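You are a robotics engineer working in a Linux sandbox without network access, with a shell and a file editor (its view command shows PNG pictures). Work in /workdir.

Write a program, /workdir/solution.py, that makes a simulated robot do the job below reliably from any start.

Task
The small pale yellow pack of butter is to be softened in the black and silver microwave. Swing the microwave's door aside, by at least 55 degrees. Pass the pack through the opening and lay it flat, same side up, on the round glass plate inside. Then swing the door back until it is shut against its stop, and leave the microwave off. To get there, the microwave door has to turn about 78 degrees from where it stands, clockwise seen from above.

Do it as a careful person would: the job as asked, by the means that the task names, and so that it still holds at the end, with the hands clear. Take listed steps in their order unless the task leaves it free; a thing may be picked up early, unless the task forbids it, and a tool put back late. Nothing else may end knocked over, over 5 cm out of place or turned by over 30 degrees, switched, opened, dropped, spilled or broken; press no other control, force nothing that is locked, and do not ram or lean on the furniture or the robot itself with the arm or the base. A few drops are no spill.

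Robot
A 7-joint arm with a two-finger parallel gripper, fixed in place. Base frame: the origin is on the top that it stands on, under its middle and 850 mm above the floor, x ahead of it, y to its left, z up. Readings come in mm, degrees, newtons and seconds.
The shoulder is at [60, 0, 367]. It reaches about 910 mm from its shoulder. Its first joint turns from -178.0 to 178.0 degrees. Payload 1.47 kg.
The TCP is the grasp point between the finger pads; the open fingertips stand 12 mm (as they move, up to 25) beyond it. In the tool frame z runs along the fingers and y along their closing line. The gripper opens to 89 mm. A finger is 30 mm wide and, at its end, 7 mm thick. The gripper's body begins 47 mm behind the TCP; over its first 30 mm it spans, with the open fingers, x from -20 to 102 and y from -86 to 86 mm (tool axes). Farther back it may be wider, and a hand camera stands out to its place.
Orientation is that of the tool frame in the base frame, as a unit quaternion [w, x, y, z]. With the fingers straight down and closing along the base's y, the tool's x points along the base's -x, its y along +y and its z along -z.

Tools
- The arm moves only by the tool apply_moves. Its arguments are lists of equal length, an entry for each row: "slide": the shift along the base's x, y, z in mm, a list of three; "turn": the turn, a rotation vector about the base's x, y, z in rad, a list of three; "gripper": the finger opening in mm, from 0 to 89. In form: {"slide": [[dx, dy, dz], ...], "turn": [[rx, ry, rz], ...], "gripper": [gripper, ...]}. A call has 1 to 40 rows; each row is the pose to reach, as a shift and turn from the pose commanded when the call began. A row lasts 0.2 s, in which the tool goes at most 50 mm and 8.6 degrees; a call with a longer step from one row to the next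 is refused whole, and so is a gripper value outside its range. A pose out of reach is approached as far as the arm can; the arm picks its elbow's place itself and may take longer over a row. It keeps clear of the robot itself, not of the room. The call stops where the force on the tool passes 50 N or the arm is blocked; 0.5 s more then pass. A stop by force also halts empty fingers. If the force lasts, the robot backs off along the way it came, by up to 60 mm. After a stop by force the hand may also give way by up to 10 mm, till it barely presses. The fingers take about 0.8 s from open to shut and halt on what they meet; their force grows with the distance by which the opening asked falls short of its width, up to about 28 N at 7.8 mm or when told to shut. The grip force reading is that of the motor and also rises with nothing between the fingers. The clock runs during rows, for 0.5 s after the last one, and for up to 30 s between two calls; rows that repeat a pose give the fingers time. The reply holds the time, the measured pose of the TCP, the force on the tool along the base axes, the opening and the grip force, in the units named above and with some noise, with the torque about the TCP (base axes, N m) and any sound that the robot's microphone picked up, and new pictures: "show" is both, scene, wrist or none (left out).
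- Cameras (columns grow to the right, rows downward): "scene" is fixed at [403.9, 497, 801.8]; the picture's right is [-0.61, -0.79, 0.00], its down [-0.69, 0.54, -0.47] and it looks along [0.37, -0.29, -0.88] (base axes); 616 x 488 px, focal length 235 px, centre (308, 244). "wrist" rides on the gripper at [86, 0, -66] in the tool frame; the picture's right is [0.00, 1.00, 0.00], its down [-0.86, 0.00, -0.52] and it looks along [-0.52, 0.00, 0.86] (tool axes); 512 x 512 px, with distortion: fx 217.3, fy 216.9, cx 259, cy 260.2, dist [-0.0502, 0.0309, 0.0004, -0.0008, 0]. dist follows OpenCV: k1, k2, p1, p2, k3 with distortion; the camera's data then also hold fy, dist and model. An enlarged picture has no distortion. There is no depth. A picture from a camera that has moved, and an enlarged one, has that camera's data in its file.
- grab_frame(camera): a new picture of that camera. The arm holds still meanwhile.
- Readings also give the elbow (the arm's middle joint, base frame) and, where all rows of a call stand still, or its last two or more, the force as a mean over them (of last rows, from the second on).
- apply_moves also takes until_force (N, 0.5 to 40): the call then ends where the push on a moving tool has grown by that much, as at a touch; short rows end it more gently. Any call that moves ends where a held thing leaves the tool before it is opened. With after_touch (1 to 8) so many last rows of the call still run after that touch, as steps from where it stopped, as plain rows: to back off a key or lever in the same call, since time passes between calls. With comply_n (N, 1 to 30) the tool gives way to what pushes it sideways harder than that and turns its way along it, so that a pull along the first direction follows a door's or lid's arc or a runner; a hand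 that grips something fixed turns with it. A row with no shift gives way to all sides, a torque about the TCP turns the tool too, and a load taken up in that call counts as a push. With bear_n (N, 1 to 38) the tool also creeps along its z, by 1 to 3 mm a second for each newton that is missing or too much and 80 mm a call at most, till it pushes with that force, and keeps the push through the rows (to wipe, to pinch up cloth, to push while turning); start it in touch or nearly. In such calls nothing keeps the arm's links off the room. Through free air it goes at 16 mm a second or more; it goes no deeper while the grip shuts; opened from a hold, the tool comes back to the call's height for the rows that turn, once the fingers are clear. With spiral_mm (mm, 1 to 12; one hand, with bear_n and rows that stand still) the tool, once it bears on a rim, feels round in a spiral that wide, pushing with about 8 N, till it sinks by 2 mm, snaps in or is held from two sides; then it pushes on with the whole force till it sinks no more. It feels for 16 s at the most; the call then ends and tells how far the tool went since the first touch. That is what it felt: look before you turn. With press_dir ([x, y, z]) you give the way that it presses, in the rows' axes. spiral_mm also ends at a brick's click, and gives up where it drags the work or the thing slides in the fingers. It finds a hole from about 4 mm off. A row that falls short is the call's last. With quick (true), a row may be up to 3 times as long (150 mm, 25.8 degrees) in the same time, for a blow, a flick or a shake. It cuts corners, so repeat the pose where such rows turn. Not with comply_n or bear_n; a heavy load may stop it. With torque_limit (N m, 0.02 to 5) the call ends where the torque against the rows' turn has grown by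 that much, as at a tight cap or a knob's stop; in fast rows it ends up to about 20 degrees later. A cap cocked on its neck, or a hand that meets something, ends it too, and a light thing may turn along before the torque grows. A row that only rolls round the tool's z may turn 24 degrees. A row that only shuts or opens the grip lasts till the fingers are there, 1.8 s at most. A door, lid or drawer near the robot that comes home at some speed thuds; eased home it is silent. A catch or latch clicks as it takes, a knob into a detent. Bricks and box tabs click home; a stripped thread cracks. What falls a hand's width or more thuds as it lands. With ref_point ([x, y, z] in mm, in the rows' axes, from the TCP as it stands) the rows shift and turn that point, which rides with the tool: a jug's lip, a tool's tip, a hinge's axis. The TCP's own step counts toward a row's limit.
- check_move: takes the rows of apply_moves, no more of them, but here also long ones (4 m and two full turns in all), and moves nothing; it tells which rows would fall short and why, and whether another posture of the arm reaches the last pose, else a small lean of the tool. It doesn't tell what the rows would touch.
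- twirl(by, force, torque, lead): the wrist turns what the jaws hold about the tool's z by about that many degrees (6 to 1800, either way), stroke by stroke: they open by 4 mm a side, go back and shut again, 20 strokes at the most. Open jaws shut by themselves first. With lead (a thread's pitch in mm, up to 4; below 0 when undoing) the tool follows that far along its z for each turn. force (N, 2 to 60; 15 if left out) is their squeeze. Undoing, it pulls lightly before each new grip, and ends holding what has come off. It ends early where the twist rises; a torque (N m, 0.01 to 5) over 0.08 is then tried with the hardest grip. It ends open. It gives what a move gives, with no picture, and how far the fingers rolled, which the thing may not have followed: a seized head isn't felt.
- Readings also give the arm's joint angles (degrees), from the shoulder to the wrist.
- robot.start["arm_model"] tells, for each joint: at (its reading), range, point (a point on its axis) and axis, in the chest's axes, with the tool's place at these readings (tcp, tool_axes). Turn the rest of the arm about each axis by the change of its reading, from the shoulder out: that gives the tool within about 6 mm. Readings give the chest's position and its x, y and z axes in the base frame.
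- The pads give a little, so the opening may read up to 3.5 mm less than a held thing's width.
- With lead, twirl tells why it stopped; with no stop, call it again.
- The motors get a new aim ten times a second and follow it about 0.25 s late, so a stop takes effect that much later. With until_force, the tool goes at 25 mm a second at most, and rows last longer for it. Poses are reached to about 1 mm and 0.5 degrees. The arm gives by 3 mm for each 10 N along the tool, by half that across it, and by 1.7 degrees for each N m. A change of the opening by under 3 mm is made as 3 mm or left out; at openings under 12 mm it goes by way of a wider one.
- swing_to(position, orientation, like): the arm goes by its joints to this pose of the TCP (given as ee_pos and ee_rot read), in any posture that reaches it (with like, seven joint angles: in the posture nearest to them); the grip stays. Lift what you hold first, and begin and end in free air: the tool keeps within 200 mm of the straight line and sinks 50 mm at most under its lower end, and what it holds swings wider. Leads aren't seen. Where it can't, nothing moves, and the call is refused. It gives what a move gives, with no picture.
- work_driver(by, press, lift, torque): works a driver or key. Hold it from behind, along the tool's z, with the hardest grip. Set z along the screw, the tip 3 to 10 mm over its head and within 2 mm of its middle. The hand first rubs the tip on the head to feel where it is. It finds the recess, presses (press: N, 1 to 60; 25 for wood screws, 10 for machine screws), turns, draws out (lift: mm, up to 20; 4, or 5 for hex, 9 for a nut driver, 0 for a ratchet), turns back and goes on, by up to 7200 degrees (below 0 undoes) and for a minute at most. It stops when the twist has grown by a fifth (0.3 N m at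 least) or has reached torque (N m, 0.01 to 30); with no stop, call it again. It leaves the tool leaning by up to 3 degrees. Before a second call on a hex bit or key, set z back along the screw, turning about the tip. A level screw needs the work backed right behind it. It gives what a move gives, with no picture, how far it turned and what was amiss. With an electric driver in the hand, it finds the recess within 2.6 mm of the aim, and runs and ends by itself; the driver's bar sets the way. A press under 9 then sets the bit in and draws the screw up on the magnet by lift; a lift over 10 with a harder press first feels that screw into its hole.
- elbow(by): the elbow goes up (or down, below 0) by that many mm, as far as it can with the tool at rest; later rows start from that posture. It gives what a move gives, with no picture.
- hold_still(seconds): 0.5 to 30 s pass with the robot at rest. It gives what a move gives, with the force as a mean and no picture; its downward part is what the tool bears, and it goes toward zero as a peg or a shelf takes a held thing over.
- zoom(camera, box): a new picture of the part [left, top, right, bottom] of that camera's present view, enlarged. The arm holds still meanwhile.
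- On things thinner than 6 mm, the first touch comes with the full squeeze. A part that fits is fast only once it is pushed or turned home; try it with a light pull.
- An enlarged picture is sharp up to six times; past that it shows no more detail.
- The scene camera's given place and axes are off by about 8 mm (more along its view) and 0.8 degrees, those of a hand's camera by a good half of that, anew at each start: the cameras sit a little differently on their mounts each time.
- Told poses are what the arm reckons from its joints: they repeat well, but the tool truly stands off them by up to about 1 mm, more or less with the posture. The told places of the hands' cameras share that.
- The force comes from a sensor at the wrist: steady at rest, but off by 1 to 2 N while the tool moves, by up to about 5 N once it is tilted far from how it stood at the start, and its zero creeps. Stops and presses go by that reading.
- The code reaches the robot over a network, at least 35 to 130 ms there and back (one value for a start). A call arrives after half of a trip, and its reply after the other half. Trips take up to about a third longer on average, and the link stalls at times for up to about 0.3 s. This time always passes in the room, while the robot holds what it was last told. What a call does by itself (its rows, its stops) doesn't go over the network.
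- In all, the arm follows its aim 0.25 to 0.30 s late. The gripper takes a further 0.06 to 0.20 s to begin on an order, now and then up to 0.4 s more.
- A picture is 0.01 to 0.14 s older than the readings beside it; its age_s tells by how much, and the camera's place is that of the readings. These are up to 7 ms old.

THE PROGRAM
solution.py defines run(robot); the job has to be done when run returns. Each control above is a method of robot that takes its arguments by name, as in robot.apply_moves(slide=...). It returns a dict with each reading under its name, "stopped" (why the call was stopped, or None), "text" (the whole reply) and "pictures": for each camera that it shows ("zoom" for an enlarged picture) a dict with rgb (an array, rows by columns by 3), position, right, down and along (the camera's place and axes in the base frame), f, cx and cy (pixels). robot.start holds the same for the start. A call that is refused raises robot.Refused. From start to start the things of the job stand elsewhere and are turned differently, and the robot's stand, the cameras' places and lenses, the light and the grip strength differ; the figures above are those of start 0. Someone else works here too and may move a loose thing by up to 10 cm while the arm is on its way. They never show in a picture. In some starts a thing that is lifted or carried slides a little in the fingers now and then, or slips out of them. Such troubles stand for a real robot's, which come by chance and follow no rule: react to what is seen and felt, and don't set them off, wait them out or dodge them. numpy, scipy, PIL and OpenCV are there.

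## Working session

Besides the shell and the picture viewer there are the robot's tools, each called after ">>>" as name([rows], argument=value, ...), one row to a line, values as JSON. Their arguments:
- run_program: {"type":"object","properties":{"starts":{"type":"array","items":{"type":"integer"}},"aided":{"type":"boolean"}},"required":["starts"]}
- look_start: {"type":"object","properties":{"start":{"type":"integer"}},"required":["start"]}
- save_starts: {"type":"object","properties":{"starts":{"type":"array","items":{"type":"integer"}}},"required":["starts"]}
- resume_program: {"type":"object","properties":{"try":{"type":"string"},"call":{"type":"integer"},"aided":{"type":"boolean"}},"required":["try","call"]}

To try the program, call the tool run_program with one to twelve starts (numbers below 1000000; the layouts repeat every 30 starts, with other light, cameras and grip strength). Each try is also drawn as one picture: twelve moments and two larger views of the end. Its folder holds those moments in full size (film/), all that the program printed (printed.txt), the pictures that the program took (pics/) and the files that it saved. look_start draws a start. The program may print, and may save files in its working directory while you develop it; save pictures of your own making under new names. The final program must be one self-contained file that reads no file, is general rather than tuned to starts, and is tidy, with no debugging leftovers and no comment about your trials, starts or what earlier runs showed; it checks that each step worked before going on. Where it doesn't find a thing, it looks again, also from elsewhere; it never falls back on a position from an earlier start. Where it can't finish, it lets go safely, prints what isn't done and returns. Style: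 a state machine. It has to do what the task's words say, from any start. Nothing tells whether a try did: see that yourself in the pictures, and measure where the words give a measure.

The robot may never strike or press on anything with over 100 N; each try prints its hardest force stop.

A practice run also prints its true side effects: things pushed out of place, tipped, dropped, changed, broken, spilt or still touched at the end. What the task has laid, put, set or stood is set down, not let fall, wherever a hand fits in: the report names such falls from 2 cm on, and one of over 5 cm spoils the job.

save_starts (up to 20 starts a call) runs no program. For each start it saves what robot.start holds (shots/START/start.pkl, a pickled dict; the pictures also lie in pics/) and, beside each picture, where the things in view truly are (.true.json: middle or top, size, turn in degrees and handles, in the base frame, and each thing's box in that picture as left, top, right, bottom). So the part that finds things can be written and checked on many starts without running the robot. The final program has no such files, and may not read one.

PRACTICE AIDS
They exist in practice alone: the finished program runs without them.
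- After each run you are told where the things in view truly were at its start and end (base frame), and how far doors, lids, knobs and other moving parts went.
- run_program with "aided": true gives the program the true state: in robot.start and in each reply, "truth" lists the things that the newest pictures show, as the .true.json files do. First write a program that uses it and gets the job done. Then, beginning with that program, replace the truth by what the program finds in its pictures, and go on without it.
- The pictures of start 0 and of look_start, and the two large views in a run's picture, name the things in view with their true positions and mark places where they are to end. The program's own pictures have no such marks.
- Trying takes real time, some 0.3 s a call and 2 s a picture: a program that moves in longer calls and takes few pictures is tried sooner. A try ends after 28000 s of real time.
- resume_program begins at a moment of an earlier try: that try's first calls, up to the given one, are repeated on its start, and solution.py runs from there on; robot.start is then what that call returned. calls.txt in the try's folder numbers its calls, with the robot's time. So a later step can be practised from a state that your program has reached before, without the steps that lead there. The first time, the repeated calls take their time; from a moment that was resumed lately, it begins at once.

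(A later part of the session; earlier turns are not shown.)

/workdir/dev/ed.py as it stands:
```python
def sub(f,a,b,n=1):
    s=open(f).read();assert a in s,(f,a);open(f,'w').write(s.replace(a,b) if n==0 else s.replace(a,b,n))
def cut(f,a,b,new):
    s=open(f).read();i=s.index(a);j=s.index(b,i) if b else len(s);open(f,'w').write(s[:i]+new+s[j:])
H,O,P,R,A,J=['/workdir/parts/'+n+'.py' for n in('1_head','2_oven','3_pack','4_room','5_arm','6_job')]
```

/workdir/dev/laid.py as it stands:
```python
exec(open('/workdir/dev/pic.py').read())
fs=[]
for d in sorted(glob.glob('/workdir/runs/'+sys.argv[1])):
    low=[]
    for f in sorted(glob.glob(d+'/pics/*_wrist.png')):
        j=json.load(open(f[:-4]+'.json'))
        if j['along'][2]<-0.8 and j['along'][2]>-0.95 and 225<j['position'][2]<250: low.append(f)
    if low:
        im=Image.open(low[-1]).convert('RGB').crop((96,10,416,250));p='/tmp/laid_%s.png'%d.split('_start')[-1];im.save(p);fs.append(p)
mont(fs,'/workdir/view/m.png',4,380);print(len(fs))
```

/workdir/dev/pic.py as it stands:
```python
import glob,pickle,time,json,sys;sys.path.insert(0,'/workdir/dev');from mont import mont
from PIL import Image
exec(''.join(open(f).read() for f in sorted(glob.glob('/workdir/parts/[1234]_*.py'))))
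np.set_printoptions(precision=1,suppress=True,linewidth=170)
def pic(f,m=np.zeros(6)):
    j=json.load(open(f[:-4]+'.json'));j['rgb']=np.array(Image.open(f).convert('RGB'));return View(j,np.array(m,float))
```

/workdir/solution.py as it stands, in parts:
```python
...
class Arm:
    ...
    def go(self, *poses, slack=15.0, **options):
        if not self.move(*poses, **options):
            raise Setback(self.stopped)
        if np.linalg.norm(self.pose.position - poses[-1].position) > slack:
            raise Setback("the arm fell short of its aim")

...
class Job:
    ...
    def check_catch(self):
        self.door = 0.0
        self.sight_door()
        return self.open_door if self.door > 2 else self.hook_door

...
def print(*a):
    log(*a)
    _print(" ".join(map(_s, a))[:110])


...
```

View /workdir/view/m.png

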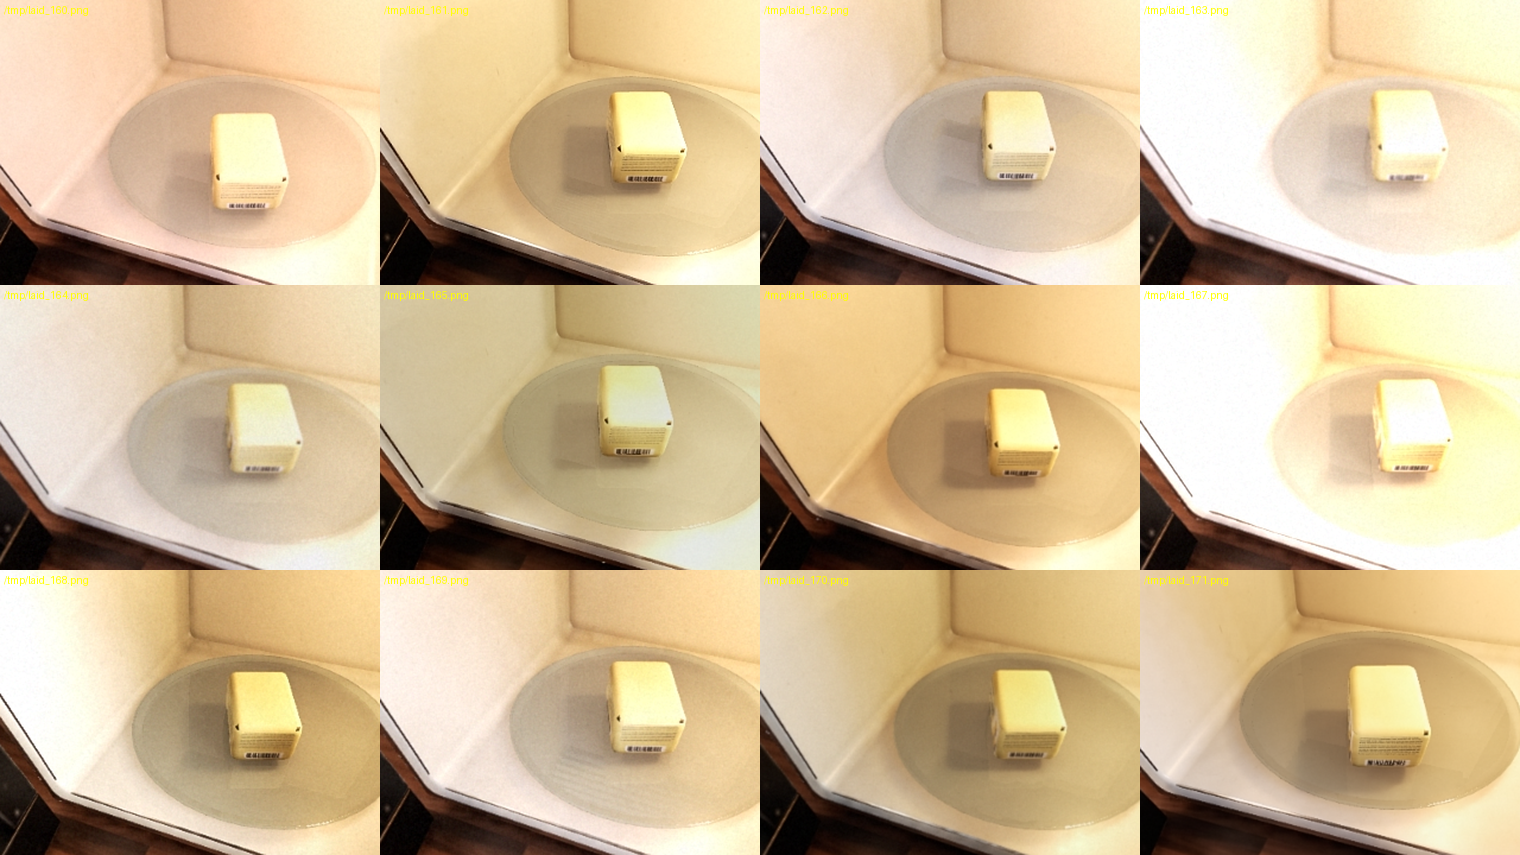

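View /workdir/runs/033_start160/film.png

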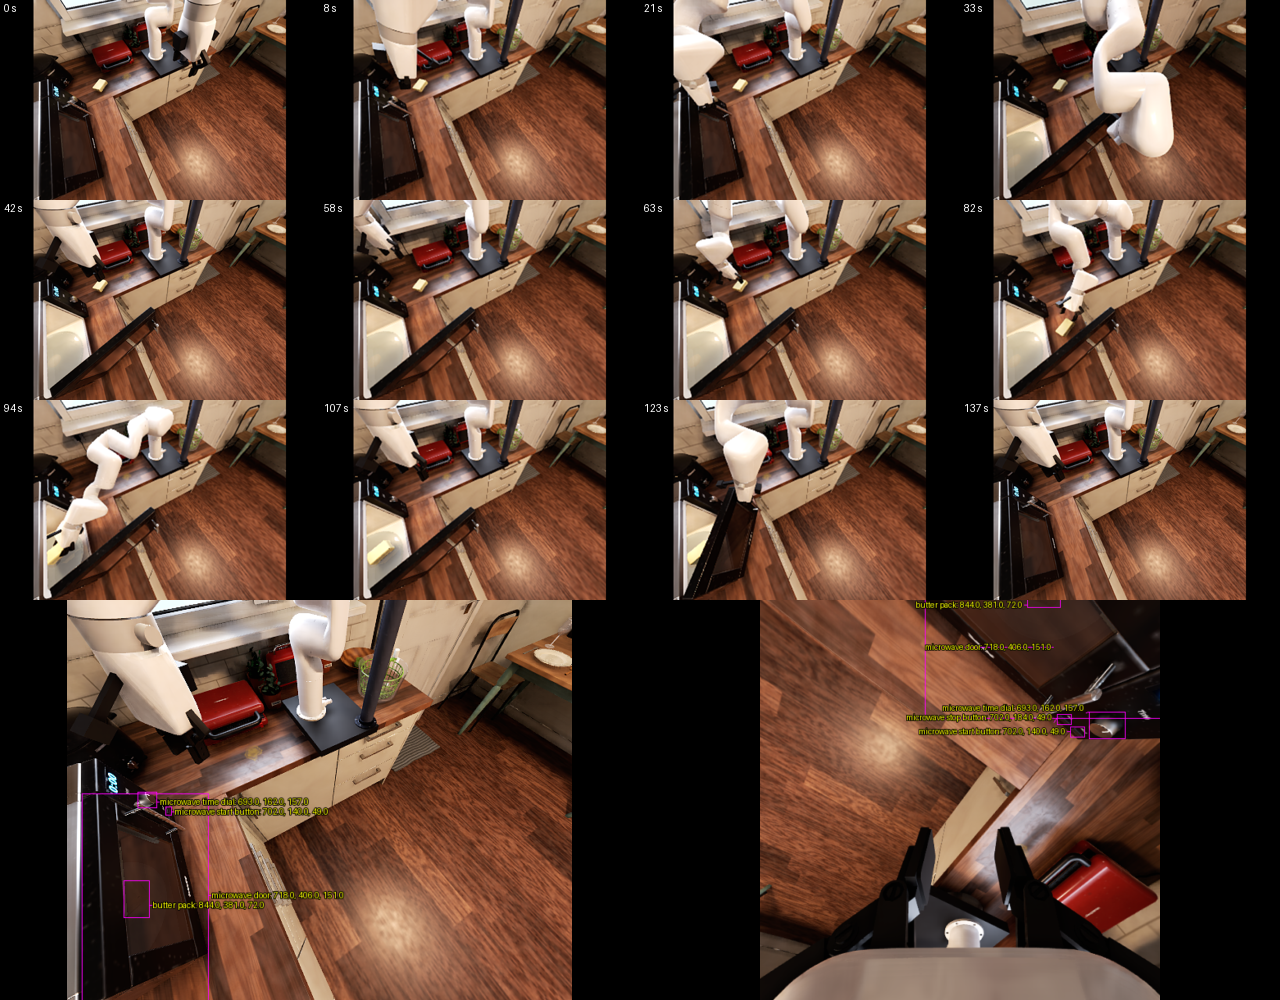

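```bash
cd /workdir && cat parts/*.py > solution.py && python3 - <<'E'
import ast,re
src=open('solution.py').read();t=ast.parse(src)
names=set()
for n in ast.walk(t):
    if isinstance(n,(ast.FunctionDef,ast.ClassDef)): names.add(n.name)
    if isinstance(n,ast.Name) and isinstance(n.ctx,ast.Store): names.add(n.id)
    if isinstance(n,ast.Attribute) and isinstance(n.ctx,ast.Store): names.add(n.attr)
print('used once:',[n for n in names if len(re.findall(r'\b'+n+r'\b',src))<2])
print('long',[i for i,l in enumerate(src.split('\n')) if len(l)>120],'lines',src.count('\n'))
print('blank runs',[src[:m.start()].count('\n') for m in re.finditer(r'\n{4,}',src)])
print([l.strip() for l in src.split('\n') if 'print(' in l or 'open(' in l])
import builtins
defined=names|set(dir(builtins))|{a.arg for n in ast.walk(t) if isinstance(n,ast.arguments) for a in n.args+n.kwonlyargs+[x for x in (n.vararg,n.kwarg) if x]}|{(a.asname or a.name) for n in ast.walk(t) if isinstance(n,(ast.Import,ast.ImportFrom)) for a in n.names}|{n.name for n in ast.walk(t) if isinstance(n,ast.ExceptHandler)}
print('undefined',{n.id for n in ast.walk(t) if isinstance(n,ast.Name)}-defined)
attrs={n.attr for n in ast.walk(t) if isinstance(n,ast.Attribute) and isinstance(n.value,ast.Name) and n.value.id in('self','arm')}
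print('attrs',attrs-names)
E
grep -n -B3 -A1 "^# -----" solution.py | cut -c1-90 | head -50; sed -n '/^class Job/,/# ---- the pack/p' solution.py
```

```text
used once: []
long [] lines 1098
blank runs []
['print(f"{state.__name__}: {setback}")', 'print("The microwave is nowhere to be seen.")', 'print("The pack is nowhere to be seen.")', 'print(f"The hand could not get clear: {setback}")', 'print("Not done: the pack is not on the plate.")', 'print("Not done: the door is not shut.")']
undefined set()
attrs {'origin'}
50-                   [(0, 410), (512, 410), (512, 512), (0, 512)]]
51-
52-
53:# ---------------------------------------------------------------- geometry
54-
--
151-    return np.stack(np.meshgrid(*axes, indexing="ij"), -1)
152-
153-
154:# ---------------------------------------------------------------- finding the microwa
155-
--
258-    return angles[np.argmax(np.nan_to_num(before.mean(1) - rim.mean(1) - top.max(1) / 
259-
260-
261:# ---------------------------------------------------------------- finding the pack
262-
--
378-    return fit_box([view], [paleness(view)], trials, PACK)
379-
380-
381:# ---------------------------------------------------------------- keeping clear of ot
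382-
--
569-    return max(shortlist, key=lambda plan: plan[1] + 2 * room_on_way(plan[2]))[2]
570-
571-
572:# ---------------------------------------------------------------- the arm
573-
--
635-        return View(picture, self.mount) if camera == "wrist" else View(picture)
636-
637-
638:# ---------------------------------------------------------------- the job
639-
class Job:
    """A state machine: each state is a method that does one step, checks it and returns the next state."""

    VISITS = 12

    def __init__(self, robot):
        self.robot, self.arm = robot, Arm(robot)
        self.oven = self.first_view = self.seen_shut = None
        self.handle, self.door = HANDLE, 0.0
        self.pack = self.surveyed = self.points = self.grip = None
        self.blocked = []
        self.felt_handle = self.confirmed = self.holding = self.felt_plate = False
        self.pushed = self.laid = self.shut = False

    def run(self):
        state, visits = self.find_oven, Counter()
        while state:
            visits[state] += 1
            if visits[state] > self.VISITS:
                break
            try:
                state = state()
            except (Setback, self.robot.Refused) as setback:
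                print(f"{state.__name__}: {setback}")
                state = self.recover
        if not self.shut:
            self.give_up()

    # ---- the microwave

    def find_oven(self):
        arm = self.arm
        arm.opening = 15
        arm.go(Pose(level(arm.pose.position, 420), arm.pose.axes))
        hints = [azimuth(spot) + 15 for spot in display_spots(arm.look("scene"))[:3]]
        ahead = azimuth(arm.pose.position)
        sweep = [ahead + by for by in (0, 40, -40, 80, -80)]
        for heading in [hint for hint in hints if abs(hint - ahead) < 80] + sweep:
            arm.swing(Pose(level(SHOULDER, 420) + 445 * toward(heading), aim(heading - 20, 62, 180)))
            self.first_view = arm.look()
            self.oven = spot_oven(self.first_view)
            if self.oven:
                return self.measure_oven
        print("The microwave is nowhere to be seen.")
        return None

    def measure_oven(self):
        """Views with the camera turned both ways tell the oven's place from the camera's own error."""
        arm, rough, self.oven = self.arm, self.oven, None
        views = [self.first_view]
        for place, swivel in (((-200, -380, 380), -5), ((-174, -260, 370), 0)):
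            arm.go(Pose(rough.point(place), aim(rough.yaw + swivel, 60, 180)))
            views.append(arm.look())
        arm.swing(Pose(rough.point((-184, -303, 370)), aim(rough.yaw + 5, 58)))
        views.append(arm.look())
        fit = fit_oven([view.picture for view in views], rough)
        if fit is None:
            raise Setback("the views of the microwave don't agree")
        self.oven, arm.mount = fit
        return self.open_door

    # ---- the door

    def handle_pose(self, angle):
        door = self.oven.turned(-angle)
        return Pose(door.point(self.handle), aim(door.yaw, 70))

    def over_handle(self):
        """Above the open door the hand stands steeper, which keeps it within the arm's reach."""
        door = self.oven.turned(-self.door)
        self.arm.opening = AROUND_HANDLE
        self.arm.go(Pose(door.point(self.handle) + 92 * UP, aim(door.yaw, 70 + self.door / 6)))

    def take_handle(self):
        arm, pose = self.arm, self.handle_pose(self.door)
        arm.go(pose, until_force=8)
        arm.grip(0, comply_n=3)
        self.check_handle()
        self.handle = level(self.oven.turned(-self.door).local(arm.pose.position), HANDLE[2])
        self.felt_handle = True

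    def check_handle(self):
        if not 8.5 < self.arm.width < 17:
            raise Setback("the handle is not in the fingers")

    def turn_door(self, angle, step):
        """Lead the handle along its arc, then take up the error in the radius that the force shows."""
        arm = self.arm
        arc = np.linspace(self.door, angle, int(abs(angle - self.door) / step) + 2)[1:]
        try:
            arm.go(*map(self.handle_pose, arc))
        finally:
            self.door = wrap(heading_of(self.handle) - heading_of(self.oven.local(arm.pose.position)))
        self.check_handle()
        door = self.oven.turned(-self.door)
        pull = arm.force @ toward(door.yaw + 90)
        self.handle = level(door.local(arm.pose.position), HANDLE[2]) + [0, 0.1 * pull, 0]

    def open_door(self):
        self.over_handle()
        if not self.felt_handle:
            self.seen_shut = door_angle(self.arm.look(), self.oven, 0)
        self.take_handle()
        for angle, step in ((8, 1), (30, 2), (54, 2), (DOOR_OPEN, 2)):
            if angle > self.door:
                self.turn_door(angle, step)
        self.arm.grip(AROUND_HANDLE)
        self.over_handle()
        self.rest()
        return self.find_pack

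    def sight_door(self):
        """See from above the handle how far the door stands open."""
        self.over_handle()
        self.door = door_angle(self.arm.look(), self.oven, self.door) - self.seen_shut

    def check_catch(self):
        self.door = 0.0
        self.sight_door()
        return self.open_door if self.door > 2 else self.hook_door

    def hook_door(self):
        """Where the catch holds harder than the pads, pull from the side, with one finger behind the handle."""
        arm, axes = self.arm, aim(self.oven.yaw + 50, 30)
        back, bar = -axes[:, 2], level(self.handle, HOOK_HEIGHT)
        shut, ajar = (Pose(self.oven.turned(-angle).point(bar) + 6 * back, axes) for angle in (0, 6))
        above = Pose(level(shut.position + 70 * back, 320), aim(self.oven.yaw + 25, 60))
        arm.opening = 28
        arm.go(above)
        try:
            arm.go(shut.shifted(60 * back))
            arm.go(shut, until_force=8)
            arm.grip(0, comply_n=3)
            self.check_handle()
            arm.go(ajar, step=6)
        finally:
            arm.grip(28)
            arm.go(arm.pose.shifted(50 * back), above)
        return self.check_catch

    def close_door(self):
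        self.over_handle()
        self.take_handle()
        for angle, step in ((54, 2), (30, 2), (8, 2), (-0.4, 0.5)):
            if angle < self.door or angle < 0:
                self.turn_door(angle, step)
        self.press_home()
        self.arm.grip(AROUND_HANDLE)
        self.door = 0.0
        return self.check_door

    def press_home(self):
        """Push on in small steps till the catch clicks, then take the push off again."""
        arm, inward = self.arm, toward(self.oven.yaw)
        for _ in range(16):
            if "click" in arm.heard or arm.stopped or np.linalg.norm(arm.force) > HARDEST_PUSH:
                break
            arm.move(arm.pose.shifted(2.5 * inward))
        for _ in range(16):
            if -arm.force @ inward < 6:
                break
            arm.move(arm.pose.shifted(-2.5 * inward))

    def check_door(self):
        self.sight_door()
        if self.door > 1.2:
            return self.close_door
        self.shut = True
        self.rest()
        return None

    # ---- the pack
```

```bash
cd /workdir && python3 - <<'E'
exec(open('dev/ed.py').read())
sub(J,'arm.go(*map(self.handle_pose, arc))','arm.go(*map(self.handle_pose, arc), slack=20)')
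sub(J,'''    def check_catch(self):
''','''    def check_catch(self):
        """See whether the first pull has got the door past its catch."""
''')
E
cat parts/*.py > solution.py && python3 -m py_compile solution.py && md5sum solution.py | tee /tmp/final.md5
```

```text
bb2963dc1c97e835a411a32aecc2dfeb  solution.py
```

>>> run_program(starts=[172,173,174,175,176,177,178,179,180,181,182,183])

```text
start 172: the program ran to its end; ended at 134 s after 67 calls; force stops 0; side effects: none; picture: runs/034_start172/film.png
truly, at the start (base frame, mm): microwave door middle [668.0, 406.0, 151.0], turned to 0.0 degrees (shut 0.0, open 100.0); butter pack middle [406.0, 44.0, 20.0], turned -174.0 degrees; sandwich press plate middle [320.0, -233.0, 93.0], turned to -0.0 degrees (shut 0.0, open 100.0); microwave time dial middle [643.0, 162.0, 157.0], turned to -0.0 degrees (shut 0.0, open 330.0); sandwich press middle [320.0, -256.0, 34.0], turned -180.0 degrees; rice cooker heat dial middle [737.0, -137.0, 52.0], turned to 210.0 degrees (shut 210.0, open 0.0); microwave start button middle [652.0, 140.0, 49.0], slid to -0.0 (shut 0.0, open 2.0); microwave stop button middle [652.0, 184.0, 49.0], slid to -0.0 (shut 0.0, open 2.0); rice cooker lid middle [829.0, -229.0, 215.0], turned -135.0 degrees; sandwich press plug middle [520.0, -480.0, 170.0], turned -180.0 degrees; sandwich press cord middle [458.0, -433.0, 32.0]
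truly, at the end (base frame, mm): microwave door middle [668.0, 406.0, 151.0], turned to 0.0 degrees (shut 0.0, open 100.0); butter pack middle [834.0, 398.0, 72.0], turned -159.0 degrees; microwave time dial middle [643.0, 162.0, 157.0], turned to -0.0 degrees (shut 0.0, open 330.0); microwave stop button middle [652.0, 184.0, 49.0], slid to -0.0 (shut 0.0, open 2.0); microwave start button middle [652.0, 140.0, 49.0], slid to -0.0 (shut 0.0, open 2.0)
truly, parts that move: microwave door turns from 0 (shut) to 100 (open) degrees: 0 at the start, 0 to 78.3 on the way, 0 at the end; sandwich press plate turns from 0 (shut) to 100 (open) degrees: -0 at the start, -0 to -0 on the way, -0 at the end; microwave time dial turns from 0 (shut) to 330 (open) degrees: -0 at the start, -0 to -0 on the way, -0 at the end; rice cooker heat dial turns from 210 (shut) to 0 (open) degrees: 210 at the start, 210 to 210 on the way, 210 at the end; microwave start button slides from 0 (shut) to 2 (open) mm: -0 at the start, -0 to -0 on the way, -0 at the end; microwave stop button slides from 0 (shut) to 2 (open) mm: -0 at the start, -0 to -0 on the way, -0 at the end; microwave turntable turns from 0 (shut) to 90 (open) degrees: 0 at the start, -0.3 to 0 on the way, -0.3 at the end; odds unit top drawer slides from 0 (shut) to 410 (open) mm: 0 at the start, 0 to 0 on the way, 0 at the end

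start 173: the program ran to its end; ended at 167 s after 84 calls; force stops 0; side effects: none; picture: runs/034_start173/film.png
truly, at the start (base frame, mm): microwave door middle [668.0, 406.0, 151.0], turned to 0.0 degrees (shut 0.0, open 100.0); butter pack middle [358.0, -16.0, 20.0], turned -41.0 degrees; microwave time dial middle [643.0, 162.0, 157.0], turned to -0.0 degrees (shut 0.0, open 330.0); microwave stop button middle [652.0, 184.0, 49.0], slid to -0.0 (shut 0.0, open 2.0); microwave start button middle [652.0, 140.0, 49.0], slid to -0.0 (shut 0.0, open 2.0)
truly, at the end (base frame, mm): microwave door middle [668.0, 406.0, 151.0], turned to 0.0 degrees (shut 0.0, open 100.0); butter pack middle [831.0, 403.0, 72.0], turned -159.0 degrees; microwave time dial middle [643.0, 162.0, 157.0], turned to -0.0 degrees (shut 0.0, open 330.0); microwave stop button middle [652.0, 184.0, 49.0], slid to -0.0 (shut 0.0, open 2.0); microwave start button middle [652.0, 140.0, 49.0], slid to -0.0 (shut 0.0, open 2.0)
truly, parts that move: microwave door turns from 0 (shut) to 100 (open) degrees: 0 at the start, 0 to 77.5 on the way, 0 at the end; microwave time dial turns from 0 (shut) to 330 (open) degrees: -0 at the start, -0 to -0 on the way, -0 at the end; microwave stop button slides from 0 (shut) to 2 (open) mm: -0 at the start, -0 to -0 on the way, -0 at the end; microwave start button slides from 0 (shut) to 2 (open) mm: -0 at the start, -0 to -0 on the way, -0 at the end; microwave turntable turns from 0 (shut) to 90 (open) degrees: 0 at the start, -0.3 to 0 on the way, -0.3 at the end; odds unit top drawer slides from 0 (shut) to 410 (open) mm: 0 at the start, 0 to 0 on the way, 0 at the end; rice cooker heat dial turns from 210 (shut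) to 0 (open) degrees: 210 at the start, 210 to 210 on the way, 210 at the end; sandwich press plate turns from 0 (shut) to 100 (open) degrees: -0 at the start, -0 to -0 on the way, -0 at the end

start 174: the program ran to its end; ended at 138 s after 67 calls; force stops 0; side effects: none; picture: runs/034_start174/film.png
truly, at the start (base frame, mm): microwave door middle [760.0, -185.0, 151.0], turned to 0.0 degrees (shut 0.0, open 100.0); butter pack middle [292.0, -359.0, 20.0], turned 20.0 degrees; microwave time dial middle [569.0, -340.0, 157.0], turned to -0.0 degrees (shut 0.0, open 330.0); microwave stop button middle [591.0, -331.0, 49.0], slid to -0.0 (shut 0.0, open 2.0); microwave start button middle [559.0, -362.0, 49.0], slid to -0.0 (shut 0.0, open 2.0)
truly, at the end (base frame, mm): microwave door middle [760.0, -185.0, 151.0], turned to 0.0 degrees (shut 0.0, open 100.0); microwave time dial middle [569.0, -340.0, 157.0], turned to -0.0 degrees (shut 0.0, open 330.0); microwave stop button middle [591.0, -331.0, 49.0], slid to -0.0 (shut 0.0, open 2.0); microwave start button middle [559.0, -362.0, 49.0], slid to -0.0 (shut 0.0, open 2.0)
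truly, parts that move: microwave door turns from 0 (shut) to 100 (open) degrees: 0 at the start, 0 to 78.2 on the way, 0 at the end; microwave time dial turns from 0 (shut) to 330 (open) degrees: -0 at the start, -0 to -0 on the way, -0 at the end; microwave stop button slides from 0 (shut) to 2 (open) mm: -0 at the start, -0 to -0 on the way, -0 at the end; microwave start button slides from 0 (shut) to 2 (open) mm: -0 at the start, -0 to -0 on the way, -0 at the end; microwave turntable turns from 0 (shut) to 90 (open) degrees: 0 at the start, 0 to 0.1 on the way, 0.1 at the end; rice cooker heat dial turns from 210 (shut) to 0 (open) degrees: 210 at the start, 210 to 210 on the way, 210 at the end; sandwich press plate turns from 0 (shut) to 100 (open) degrees: -0 at the start, -0 to -0 on the way, -0 at the end; sandwich press switch turns from -7 (shut) to 7 (open) degrees: -7 at the start, -7 to -7 on the way, -7 at the end

start 175: the program ran to its end; ended at 235 s after 119 calls; force stops 0; side effects: none; picture: runs/034_start175/film.png
truly, at the start (base frame, mm): microwave door middle [668.0, 406.0, 151.0], turned to 0.0 degrees (shut 0.0, open 100.0); butter pack middle [526.0, 76.0, 20.0], turned -128.0 degrees; microwave time dial middle [643.0, 162.0, 157.0], turned to -0.0 degrees (shut 0.0, open 330.0)
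truly, at the end (base frame, mm): microwave door middle [668.0, 406.0, 151.0], turned to 0.0 degrees (shut 0.0, open 100.0); butter pack middle [833.0, 399.0, 72.0], turned -159.0 degrees; microwave time dial middle [643.0, 162.0, 157.0], turned to -0.0 degrees (shut 0.0, open 330.0); microwave stop button middle [652.0, 184.0, 49.0], slid to -0.0 (shut 0.0, open 2.0); microwave start button middle [652.0, 140.0, 49.0], slid to -0.0 (shut 0.0, open 2.0)
truly, parts that move: microwave door turns from 0 (shut) to 100 (open) degrees: 0 at the start, 0 to 78.6 on the way, 0 at the end; microwave time dial turns from 0 (shut) to 330 (open) degrees: -0 at the start, -0 to -0 on the way, -0 at the end; microwave stop button slides from 0 (shut) to 2 (open) mm: -0 at the start, -0 to -0 on the way, -0 at the end; microwave start button slides from 0 (shut) to 2 (open) mm: -0 at the start, -0 to -0 on the way, -0 at the end; microwave turntable turns from 0 (shut) to 90 (open) degrees: 0 at the start, -0.3 to 0 on the way, -0.3 at the end; odds unit top drawer slides from 0 (shut) to 410 (open) mm: 0 at the start, 0 to 0 on the way, 0 at the end; rice cooker heat dial turns from 210 (shut) to 0 (open) degrees: 210 at the start, 210 to 210 on the way, 210 at the end; sandwich press plate turns from 0 (shut) to 100 (open) degrees: -0 at the start, -0 to -0 on the way, -0 at the end
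stage_pack: stopped in row 25: the held thing left the tool; the commanded pose is now the measured one

start 176: the program ran to its end; ended at 134 s after 67 calls; force stops 0; side effects: none; picture: runs/034_start176/film.png
truly, at the start (base frame, mm): microwave door middle [795.0, -221.0, 151.0], turned to 0.0 degrees (shut 0.0, open 100.0); butter pack middle [356.0, -373.0, 20.0], turned -1.0 degrees; microwave time dial middle [604.0, -376.0, 157.0], turned to -0.0 degrees (shut 0.0, open 330.0); microwave stop button middle [626.0, -367.0, 49.0], slid to -0.0 (shut 0.0, open 2.0)
truly, at the end (base frame, mm): microwave door middle [795.0, -221.0, 151.0], turned to 0.0 degrees (shut 0.0, open 100.0); microwave time dial middle [604.0, -376.0, 157.0], turned to -0.0 degrees (shut 0.0, open 330.0); microwave stop button middle [626.0, -367.0, 49.0], slid to -0.0 (shut 0.0, open 2.0); microwave start button middle [595.0, -398.0, 49.0], slid to -0.0 (shut 0.0, open 2.0)
truly, parts that move: microwave door turns from 0 (shut) to 100 (open) degrees: 0 at the start, 0 to 78.3 on the way, 0 at the end; microwave time dial turns from 0 (shut) to 330 (open) degrees: -0 at the start, -0 to -0 on the way, -0 at the end; microwave stop button slides from 0 (shut) to 2 (open) mm: -0 at the start, -0 to -0 on the way, -0 at the end; microwave start button slides from 0 (shut) to 2 (open) mm: -0 at the start, -0 to -0 on the way, -0 at the end; microwave turntable turns from 0 (shut) to 90 (open) degrees: 0 at the start, 0 to 0 on the way, 0 at the end; odds unit top drawer slides from 0 (shut) to 410 (open) mm: 0 at the start, 0 to 0 on the way, 0 at the end; rice cooker heat dial turns from 210 (shut) to 0 (open) degrees: 210 at the start,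 210 to 210 on the way, 210 at the end; sandwich press plate turns from 0 (shut) to 100 (open) degrees: -0 at the start, -0 to -0 on the way, -0 at the end

start 177: the program ran to its end; ended at 218 s after 106 calls; force stops 0; side effects: none; picture: runs/034_start177/film.png
truly, at the start (base frame, mm): microwave door middle [668.0, 406.0, 151.0], turned to 0.0 degrees (shut 0.0, open 100.0); butter pack middle [448.0, -13.0, 20.0], turned 150.0 degrees; microwave time dial middle [643.0, 162.0, 157.0], turned to -0.0 degrees (shut 0.0, open 330.0); microwave stop button middle [652.0, 184.0, 49.0], slid to -0.0 (shut 0.0, open 2.0); microwave start button middle [652.0, 140.0, 49.0], slid to -0.0 (shut 0.0, open 2.0)
truly, at the end (base frame, mm): microwave door middle [668.0, 406.0, 151.0], turned to 0.0 degrees (shut 0.0, open 100.0); microwave time dial middle [643.0, 162.0, 157.0], turned to -0.0 degrees (shut 0.0, open 330.0); microwave stop button middle [652.0, 184.0, 49.0], slid to -0.0 (shut 0.0, open 2.0); microwave start button middle [652.0, 140.0, 49.0], slid to -0.0 (shut 0.0, open 2.0)
truly, parts that move: microwave door turns from 0 (shut) to 100 (open) degrees: 0 at the start, 0 to 77.7 on the way, 0 at the end; microwave time dial turns from 0 (shut) to 330 (open) degrees: -0 at the start, -0 to -0 on the way, -0 at the end; microwave stop button slides from 0 (shut) to 2 (open) mm: -0 at the start, -0 to -0 on the way, -0 at the end; microwave start button slides from 0 (shut) to 2 (open) mm: -0 at the start, -0 to -0 on the way, -0 at the end; microwave turntable turns from 0 (shut) to 90 (open) degrees: 0 at the start, 0 to 0 on the way, -0 at the end; odds unit top drawer slides from 0 (shut) to 410 (open) mm: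 0 at the start, 0 to 0 on the way, 0 at the end; sandwich press plate turns from 0 (shut) to 100 (open) degrees: -0 at the start, -0 to -0 on the way, -0 at the end; sandwich press switch turns from -7 (shut) to 7 (open) degrees: -7 at the start, -7 to -7 on the way, -7 at the end

start 178: the program ran to its end; ended at 132 s after 67 calls; force stops 0; side effects: none; picture: runs/034_start178/film.png
truly, at the start (base frame, mm): microwave door middle [760.0, -185.0, 151.0], turned to 0.0 degrees (shut 0.0, open 100.0); butter pack middle [326.0, -357.0, 20.0], turned -148.0 degrees
truly, at the end (base frame, mm): microwave door middle [760.0, -185.0, 151.0], turned to -0.0 degrees (shut 0.0, open 100.0); microwave time dial middle [569.0, -340.0, 157.0], turned to -0.0 degrees (shut 0.0, open 330.0); microwave stop button middle [591.0, -331.0, 49.0], slid to -0.0 (shut 0.0, open 2.0); microwave start button middle [559.0, -362.0, 49.0], slid to -0.0 (shut 0.0, open 2.0)
truly, parts that move: microwave door turns from 0 (shut) to 100 (open) degrees: 0 at the start, 0 to 77.8 on the way, -0 at the end; microwave time dial turns from 0 (shut) to 330 (open) degrees: -0 at the start, -0 to -0 on the way, -0 at the end; microwave stop button slides from 0 (shut) to 2 (open) mm: -0 at the start, -0 to -0 on the way, -0 at the end; microwave start button slides from 0 (shut) to 2 (open) mm: -0 at the start, -0 to -0 on the way, -0 at the end; microwave turntable turns from 0 (shut) to 90 (open) degrees: 0 at the start, -0.2 to 0 on the way, -0.2 at the end; rice cooker heat dial turns from 210 (shut) to 0 (open) degrees: 210 at the start, 210 to 210 on the way, 210 at the end; sandwich press plate turns from 0 (shut) to 100 (open) degrees: -0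 at the start, -0 to -0 on the way, -0 at the end; sandwich press switch turns from -7 (shut) to 7 (open) degrees: -7 at the start, -7 to -7 on the way, -7 at the end

start 179: the program ran to its end; ended at 131 s after 67 calls; force stops 0; side effects: none; picture: runs/034_start179/film.png
truly, at the start (base frame, mm): microwave door middle [668.0, 406.0, 151.0], turned to 0.0 degrees (shut 0.0, open 100.0); butter pack middle [504.0, 82.0, 20.0], turned 32.0 degrees; microwave time dial middle [643.0, 162.0, 157.0], turned to -0.0 degrees (shut 0.0, open 330.0); sandwich press plate middle [320.0, -233.0, 93.0], turned to -0.0 degrees (shut 0.0, open 100.0); microwave start button middle [652.0, 140.0, 49.0], slid to -0.0 (shut 0.0, open 2.0); rice cooker heat dial middle [737.0, -137.0, 52.0], turned to 210.0 degrees (shut 210.0, open 0.0); rice cooker lid middle [829.0, -229.0, 215.0], turned -135.0 degrees; microwave stop button middle [652.0, 184.0, 49.0], slid to -0.0 (shut 0.0, open 2.0); sandwich press middle [320.0, -256.0, 34.0], turned -180.0 degrees
truly, at the end (base frame, mm): microwave door middle [668.0, 406.0, 151.0], turned to 0.0 degrees (shut 0.0, open 100.0); butter pack middle [835.0, 402.0, 72.0], turned 21.0 degrees; microwave time dial middle [643.0, 162.0, 157.0], turned to -0.0 degrees (shut 0.0, open 330.0); microwave stop button middle [652.0, 184.0, 49.0], slid to -0.0 (shut 0.0, open 2.0); microwave start button middle [652.0, 140.0, 49.0], slid to -0.0 (shut 0.0, open 2.0)
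truly, parts that move: microwave door turns from 0 (shut) to 100 (open) degrees: 0 at the start, 0 to 77.8 on the way, 0 at the end; microwave time dial turns from 0 (shut) to 330 (open) degrees: -0 at the start, -0 to -0 on the way, -0 at the end; sandwich press plate turns from 0 (shut) to 100 (open) degrees: -0 at the start, -0 to -0 on the way, -0 at the end; microwave start button slides from 0 (shut) to 2 (open) mm: -0 at the start, -0 to -0 on the way, -0 at the end; rice cooker heat dial turns from 210 (shut) to 0 (open) degrees: 210 at the start, 210 to 210 on the way, 210 at the end; microwave stop button slides from 0 (shut) to 2 (open) mm: -0 at the start, -0 to -0 on the way, -0 at the end; microwave turntable turns from 0 (shut) to 90 (open) degrees: 0 at the start, 0 to 0 on the way, 0 at the end; odds unit top drawer slides from 0 (shut) to 410 (open) mm: 0 at the start, 0 to 0 on the way, 0 at the end

start 180: the program ran to its end; ended at 142 s after 68 calls; force stops 0; side effects: none; picture: runs/034_start180/film.png
truly, at the start (base frame, mm): microwave door middle [668.0, 406.0, 151.0], turned to 0.0 degrees (shut 0.0, open 100.0); butter pack middle [478.0, 23.0, 20.0], turned 0.0 degrees; microwave time dial middle [643.0, 162.0, 157.0], turned to -0.0 degrees (shut 0.0, open 330.0); sandwich press plate middle [320.0, -233.0, 93.0], turned to -0.0 degrees (shut 0.0, open 100.0); sandwich press switch middle [210.0, -119.0, 28.0], turned to -7.0 degrees (shut -7.0, open 7.0); microwave start button middle [652.0, 140.0, 49.0], slid to -0.0 (shut 0.0, open 2.0)
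truly, at the end (base frame, mm): microwave door middle [668.0, 406.0, 151.0], turned to 0.0 degrees (shut 0.0, open 100.0); microwave time dial middle [643.0, 162.0, 157.0], turned to -0.0 degrees (shut 0.0, open 330.0); microwave stop button middle [652.0, 184.0, 49.0], slid to -0.0 (shut 0.0, open 2.0); microwave start button middle [652.0, 140.0, 49.0], slid to -0.0 (shut 0.0, open 2.0)
truly, parts that move: microwave door turns from 0 (shut) to 100 (open) degrees: 0 at the start, 0 to 78.1 on the way, 0 at the end; microwave time dial turns from 0 (shut) to 330 (open) degrees: -0 at the start, -0 to -0 on the way, -0 at the end; sandwich press plate turns from 0 (shut) to 100 (open) degrees: -0 at the start, -0 to -0 on the way, -0 at the end; sandwich press switch turns from -7 (shut) to 7 (open) degrees: -7 at the start, -7 to -7 on the way, -7 at the end; microwave start button slides from 0 (shut) to 2 (open) mm: -0 at the start, -0 to -0 on the way, -0 at the end; microwave stop button slides from 0 (shut) to 2 (open) mm: -0 at the start, -0 to -0 on the way, -0 at the end; microwave turntable turns from 0 (shut) to 90 (open) degrees: 0 at the start, 0 to 0.2 on the way, 0.2 at the end; odds unit top drawer slides from 0 (shut) to 410 (open) mm: 0 at the start, 0 to 0 on the way, 0 at the end

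start 181: the program ran to its end; ended at 135 s after 67 calls; force stops 0; side effects: none; picture: runs/034_start181/film.png
truly, at the start (base frame, mm): microwave door middle [668.0, 406.0, 151.0], turned to 0.0 degrees (shut 0.0, open 100.0); butter pack middle [436.0, 70.0, 20.0], turned -119.0 degrees; microwave plate top [848.0, 398.0, 52.0], turned -90.0 degrees; microwave time dial middle [643.0, 162.0, 157.0], turned to -0.0 degrees (shut 0.0, open 330.0); microwave stop button middle [652.0, 184.0, 49.0], slid to -0.0 (shut 0.0, open 2.0)
truly, at the end (base frame, mm): microwave door middle [668.0, 406.0, 151.0], turned to 0.0 degrees (shut 0.0, open 100.0); butter pack middle [834.0, 399.0, 72.0], turned -159.0 degrees; microwave time dial middle [643.0, 162.0, 157.0], turned to -0.0 degrees (shut 0.0, open 330.0); microwave stop button middle [652.0, 184.0, 49.0], slid to -0.0 (shut 0.0, open 2.0); microwave start button middle [652.0, 140.0, 49.0], slid to -0.0 (shut 0.0, open 2.0)
truly, parts that move: microwave door turns from 0 (shut) to 100 (open) degrees: 0 at the start, 0 to 78.5 on the way, 0 at the end; microwave time dial turns from 0 (shut) to 330 (open) degrees: -0 at the start, -0 to -0 on the way, -0 at the end; microwave stop button slides from 0 (shut) to 2 (open) mm: -0 at the start, -0 to -0 on the way, -0 at the end; microwave start button slides from 0 (shut) to 2 (open) mm: -0 at the start, -0 to -0 on the way, -0 at the end; microwave turntable turns from 0 (shut) to 90 (open) degrees: 0 at the start, 0 to 0.1 on the way, 0.1 at the end; odds unit top drawer slides from 0 (shut) to 410 (open) mm: 0 at the start, 0 to 0 on the way, 0 at the end; rice cooker heat dial turns from 210 (shut) to 0 (open) degrees: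 210 at the start, 210 to 210 on the way, 210 at the end; sandwich press plate turns from 0 (shut) to 100 (open) degrees: -0 at the start, -0 to -0 on the way, -0 at the end

start 182: the program ran to its end; ended at 159 s after 83 calls; force stops 0; side effects: none; picture: runs/034_start182/film.png
truly, at the start (base frame, mm): microwave door middle [668.0, 406.0, 151.0], turned to 0.0 degrees (shut 0.0, open 100.0); butter pack middle [453.0, 12.0, 20.0], turned -165.0 degrees; microwave time dial middle [643.0, 162.0, 157.0], turned to -0.0 degrees (shut 0.0, open 330.0); microwave stop button middle [652.0, 184.0, 49.0], slid to -0.0 (shut 0.0, open 2.0); microwave start button middle [652.0, 140.0, 49.0], slid to -0.0 (shut 0.0, open 2.0)
truly, at the end (base frame, mm): microwave door middle [668.0, 406.0, 151.0], turned to 0.0 degrees (shut 0.0, open 100.0); butter pack middle [833.0, 403.0, 72.0], turned -158.0 degrees; microwave time dial middle [643.0, 162.0, 157.0], turned to -0.0 degrees (shut 0.0, open 330.0); microwave stop button middle [652.0, 184.0, 49.0], slid to -0.0 (shut 0.0, open 2.0); microwave start button middle [652.0, 140.0, 49.0], slid to -0.0 (shut 0.0, open 2.0)
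truly, parts that move: microwave door turns from 0 (shut) to 100 (open) degrees: 0 at the start, 0 to 77.7 on the way, 0 at the end; microwave time dial turns from 0 (shut) to 330 (open) degrees: -0 at the start, -0 to -0 on the way, -0 at the end; microwave stop button slides from 0 (shut) to 2 (open) mm: -0 at the start, -0 to -0 on the way, -0 at the end; microwave start button slides from 0 (shut) to 2 (open) mm: -0 at the start, -0 to -0 on the way, -0 at the end; microwave turntable turns from 0 (shut) to 90 (open) degrees: 0 at the start, -0.2 to 0 on the way, -0.2 at the end; odds unit top drawer slides from 0 (shut) to 410 (open) mm: 0 at the start, 0 to 0 on the way, 0 at the end; rice cooker heat dial turns from 210 (shut) to 0 (open) degrees: 210 at the start, 210 to 210 on the way, 210 at the end; sandwich press plate turns from 0 (shut) to 100 (open) degrees: -0 at the start, -0 to -0 on the way, -0 at the end

start 183: the program ran to its end; ended at 168 s after 83 calls; force stops 0; side effects: none; picture: runs/034_start183/film.png
truly, at the start (base frame, mm): microwave door middle [760.0, -185.0, 151.0], turned to 0.0 degrees (shut 0.0, open 100.0); butter pack middle [298.0, -459.0, 20.0], turned 48.0 degrees; sandwich press plate middle [62.0, -391.0, 93.0], turned to -0.0 degrees (shut 0.0, open 100.0); sandwich press middle [45.0, -407.0, 34.0], turned 135.0 degrees; sandwich press switch middle [64.0, -233.0, 28.0], turned to -7.0 degrees (shut -7.0, open 7.0); microwave time dial middle [569.0, -340.0, 157.0], turned to -0.0 degrees (shut 0.0, open 330.0); microwave start button middle [559.0, -362.0, 49.0], slid to -0.0 (shut 0.0, open 2.0); rice cooker heat dial middle [424.0, -618.0, 52.0], turned to 210.0 degrees (shut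 210.0, open 0.0); sandwich press plug middle [28.0, -707.0, 170.0], turned 135.0 degrees
truly, at the end (base frame, mm): microwave door middle [760.0, -185.0, 151.0], turned to 0.0 degrees (shut 0.0, open 100.0); butter pack middle [875.0, -305.0, 72.0], turned -26.0 degrees; microwave time dial middle [569.0, -340.0, 157.0], turned to -0.0 degrees (shut 0.0, open 330.0); microwave stop button middle [591.0, -331.0, 49.0], slid to -0.0 (shut 0.0, open 2.0); microwave start button middle [559.0, -362.0, 49.0], slid to -0.0 (shut 0.0, open 2.0)
truly, parts that move: microwave door turns from 0 (shut) to 100 (open) degrees: 0 at the start, 0 to 77.8 on the way, 0 at the end; sandwich press plate turns from 0 (shut) to 100 (open) degrees: -0 at the start, -0 to -0 on the way, -0 at the end; sandwich press switch turns from -7 (shut) to 7 (open) degrees: -7 at the start, -7 to -7 on the way, -7 at the end; microwave time dial turns from 0 (shut) to 330 (open) degrees: -0 at the start, -0 to -0 on the way, -0 at the end; microwave start button slides from 0 (shut) to 2 (open) mm: -0 at the start, -0 to -0 on the way, -0 at the end; rice cooker heat dial turns from 210 (shut) to 0 (open) degrees: 210 at the start, 210 to 210 on the way, 210 at the end; microwave stop button slides from 0 (shut) to 2 (open) mm: -0 at the start, -0 to -0 on the way, -0 at the end; microwave turntable turns from 0 (shut) to 90 (open) degrees: 0 at the start, -0.4 to 0 on the way, -0.4 at the end
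```

```bash
cd /workdir && python3 dev/laid.py '034*'; for d in runs/034*; do echo "$d: $(cat $d/printed.txt | cut -c1-100 | tr '\n' '|')"; done
```

```text
12
runs/034_start172: 
runs/034_start173: 
runs/034_start174: 
runs/034_start175: stage_pack: stopped in row 25: the held thing left the tool; the commanded pose is now the measured |
runs/034_start176: 
runs/034_start177: 
runs/034_start178: 
runs/034_start179: 
runs/034_start180: 
runs/034_start181: 
runs/034_start182: 
runs/034_start183: 
```

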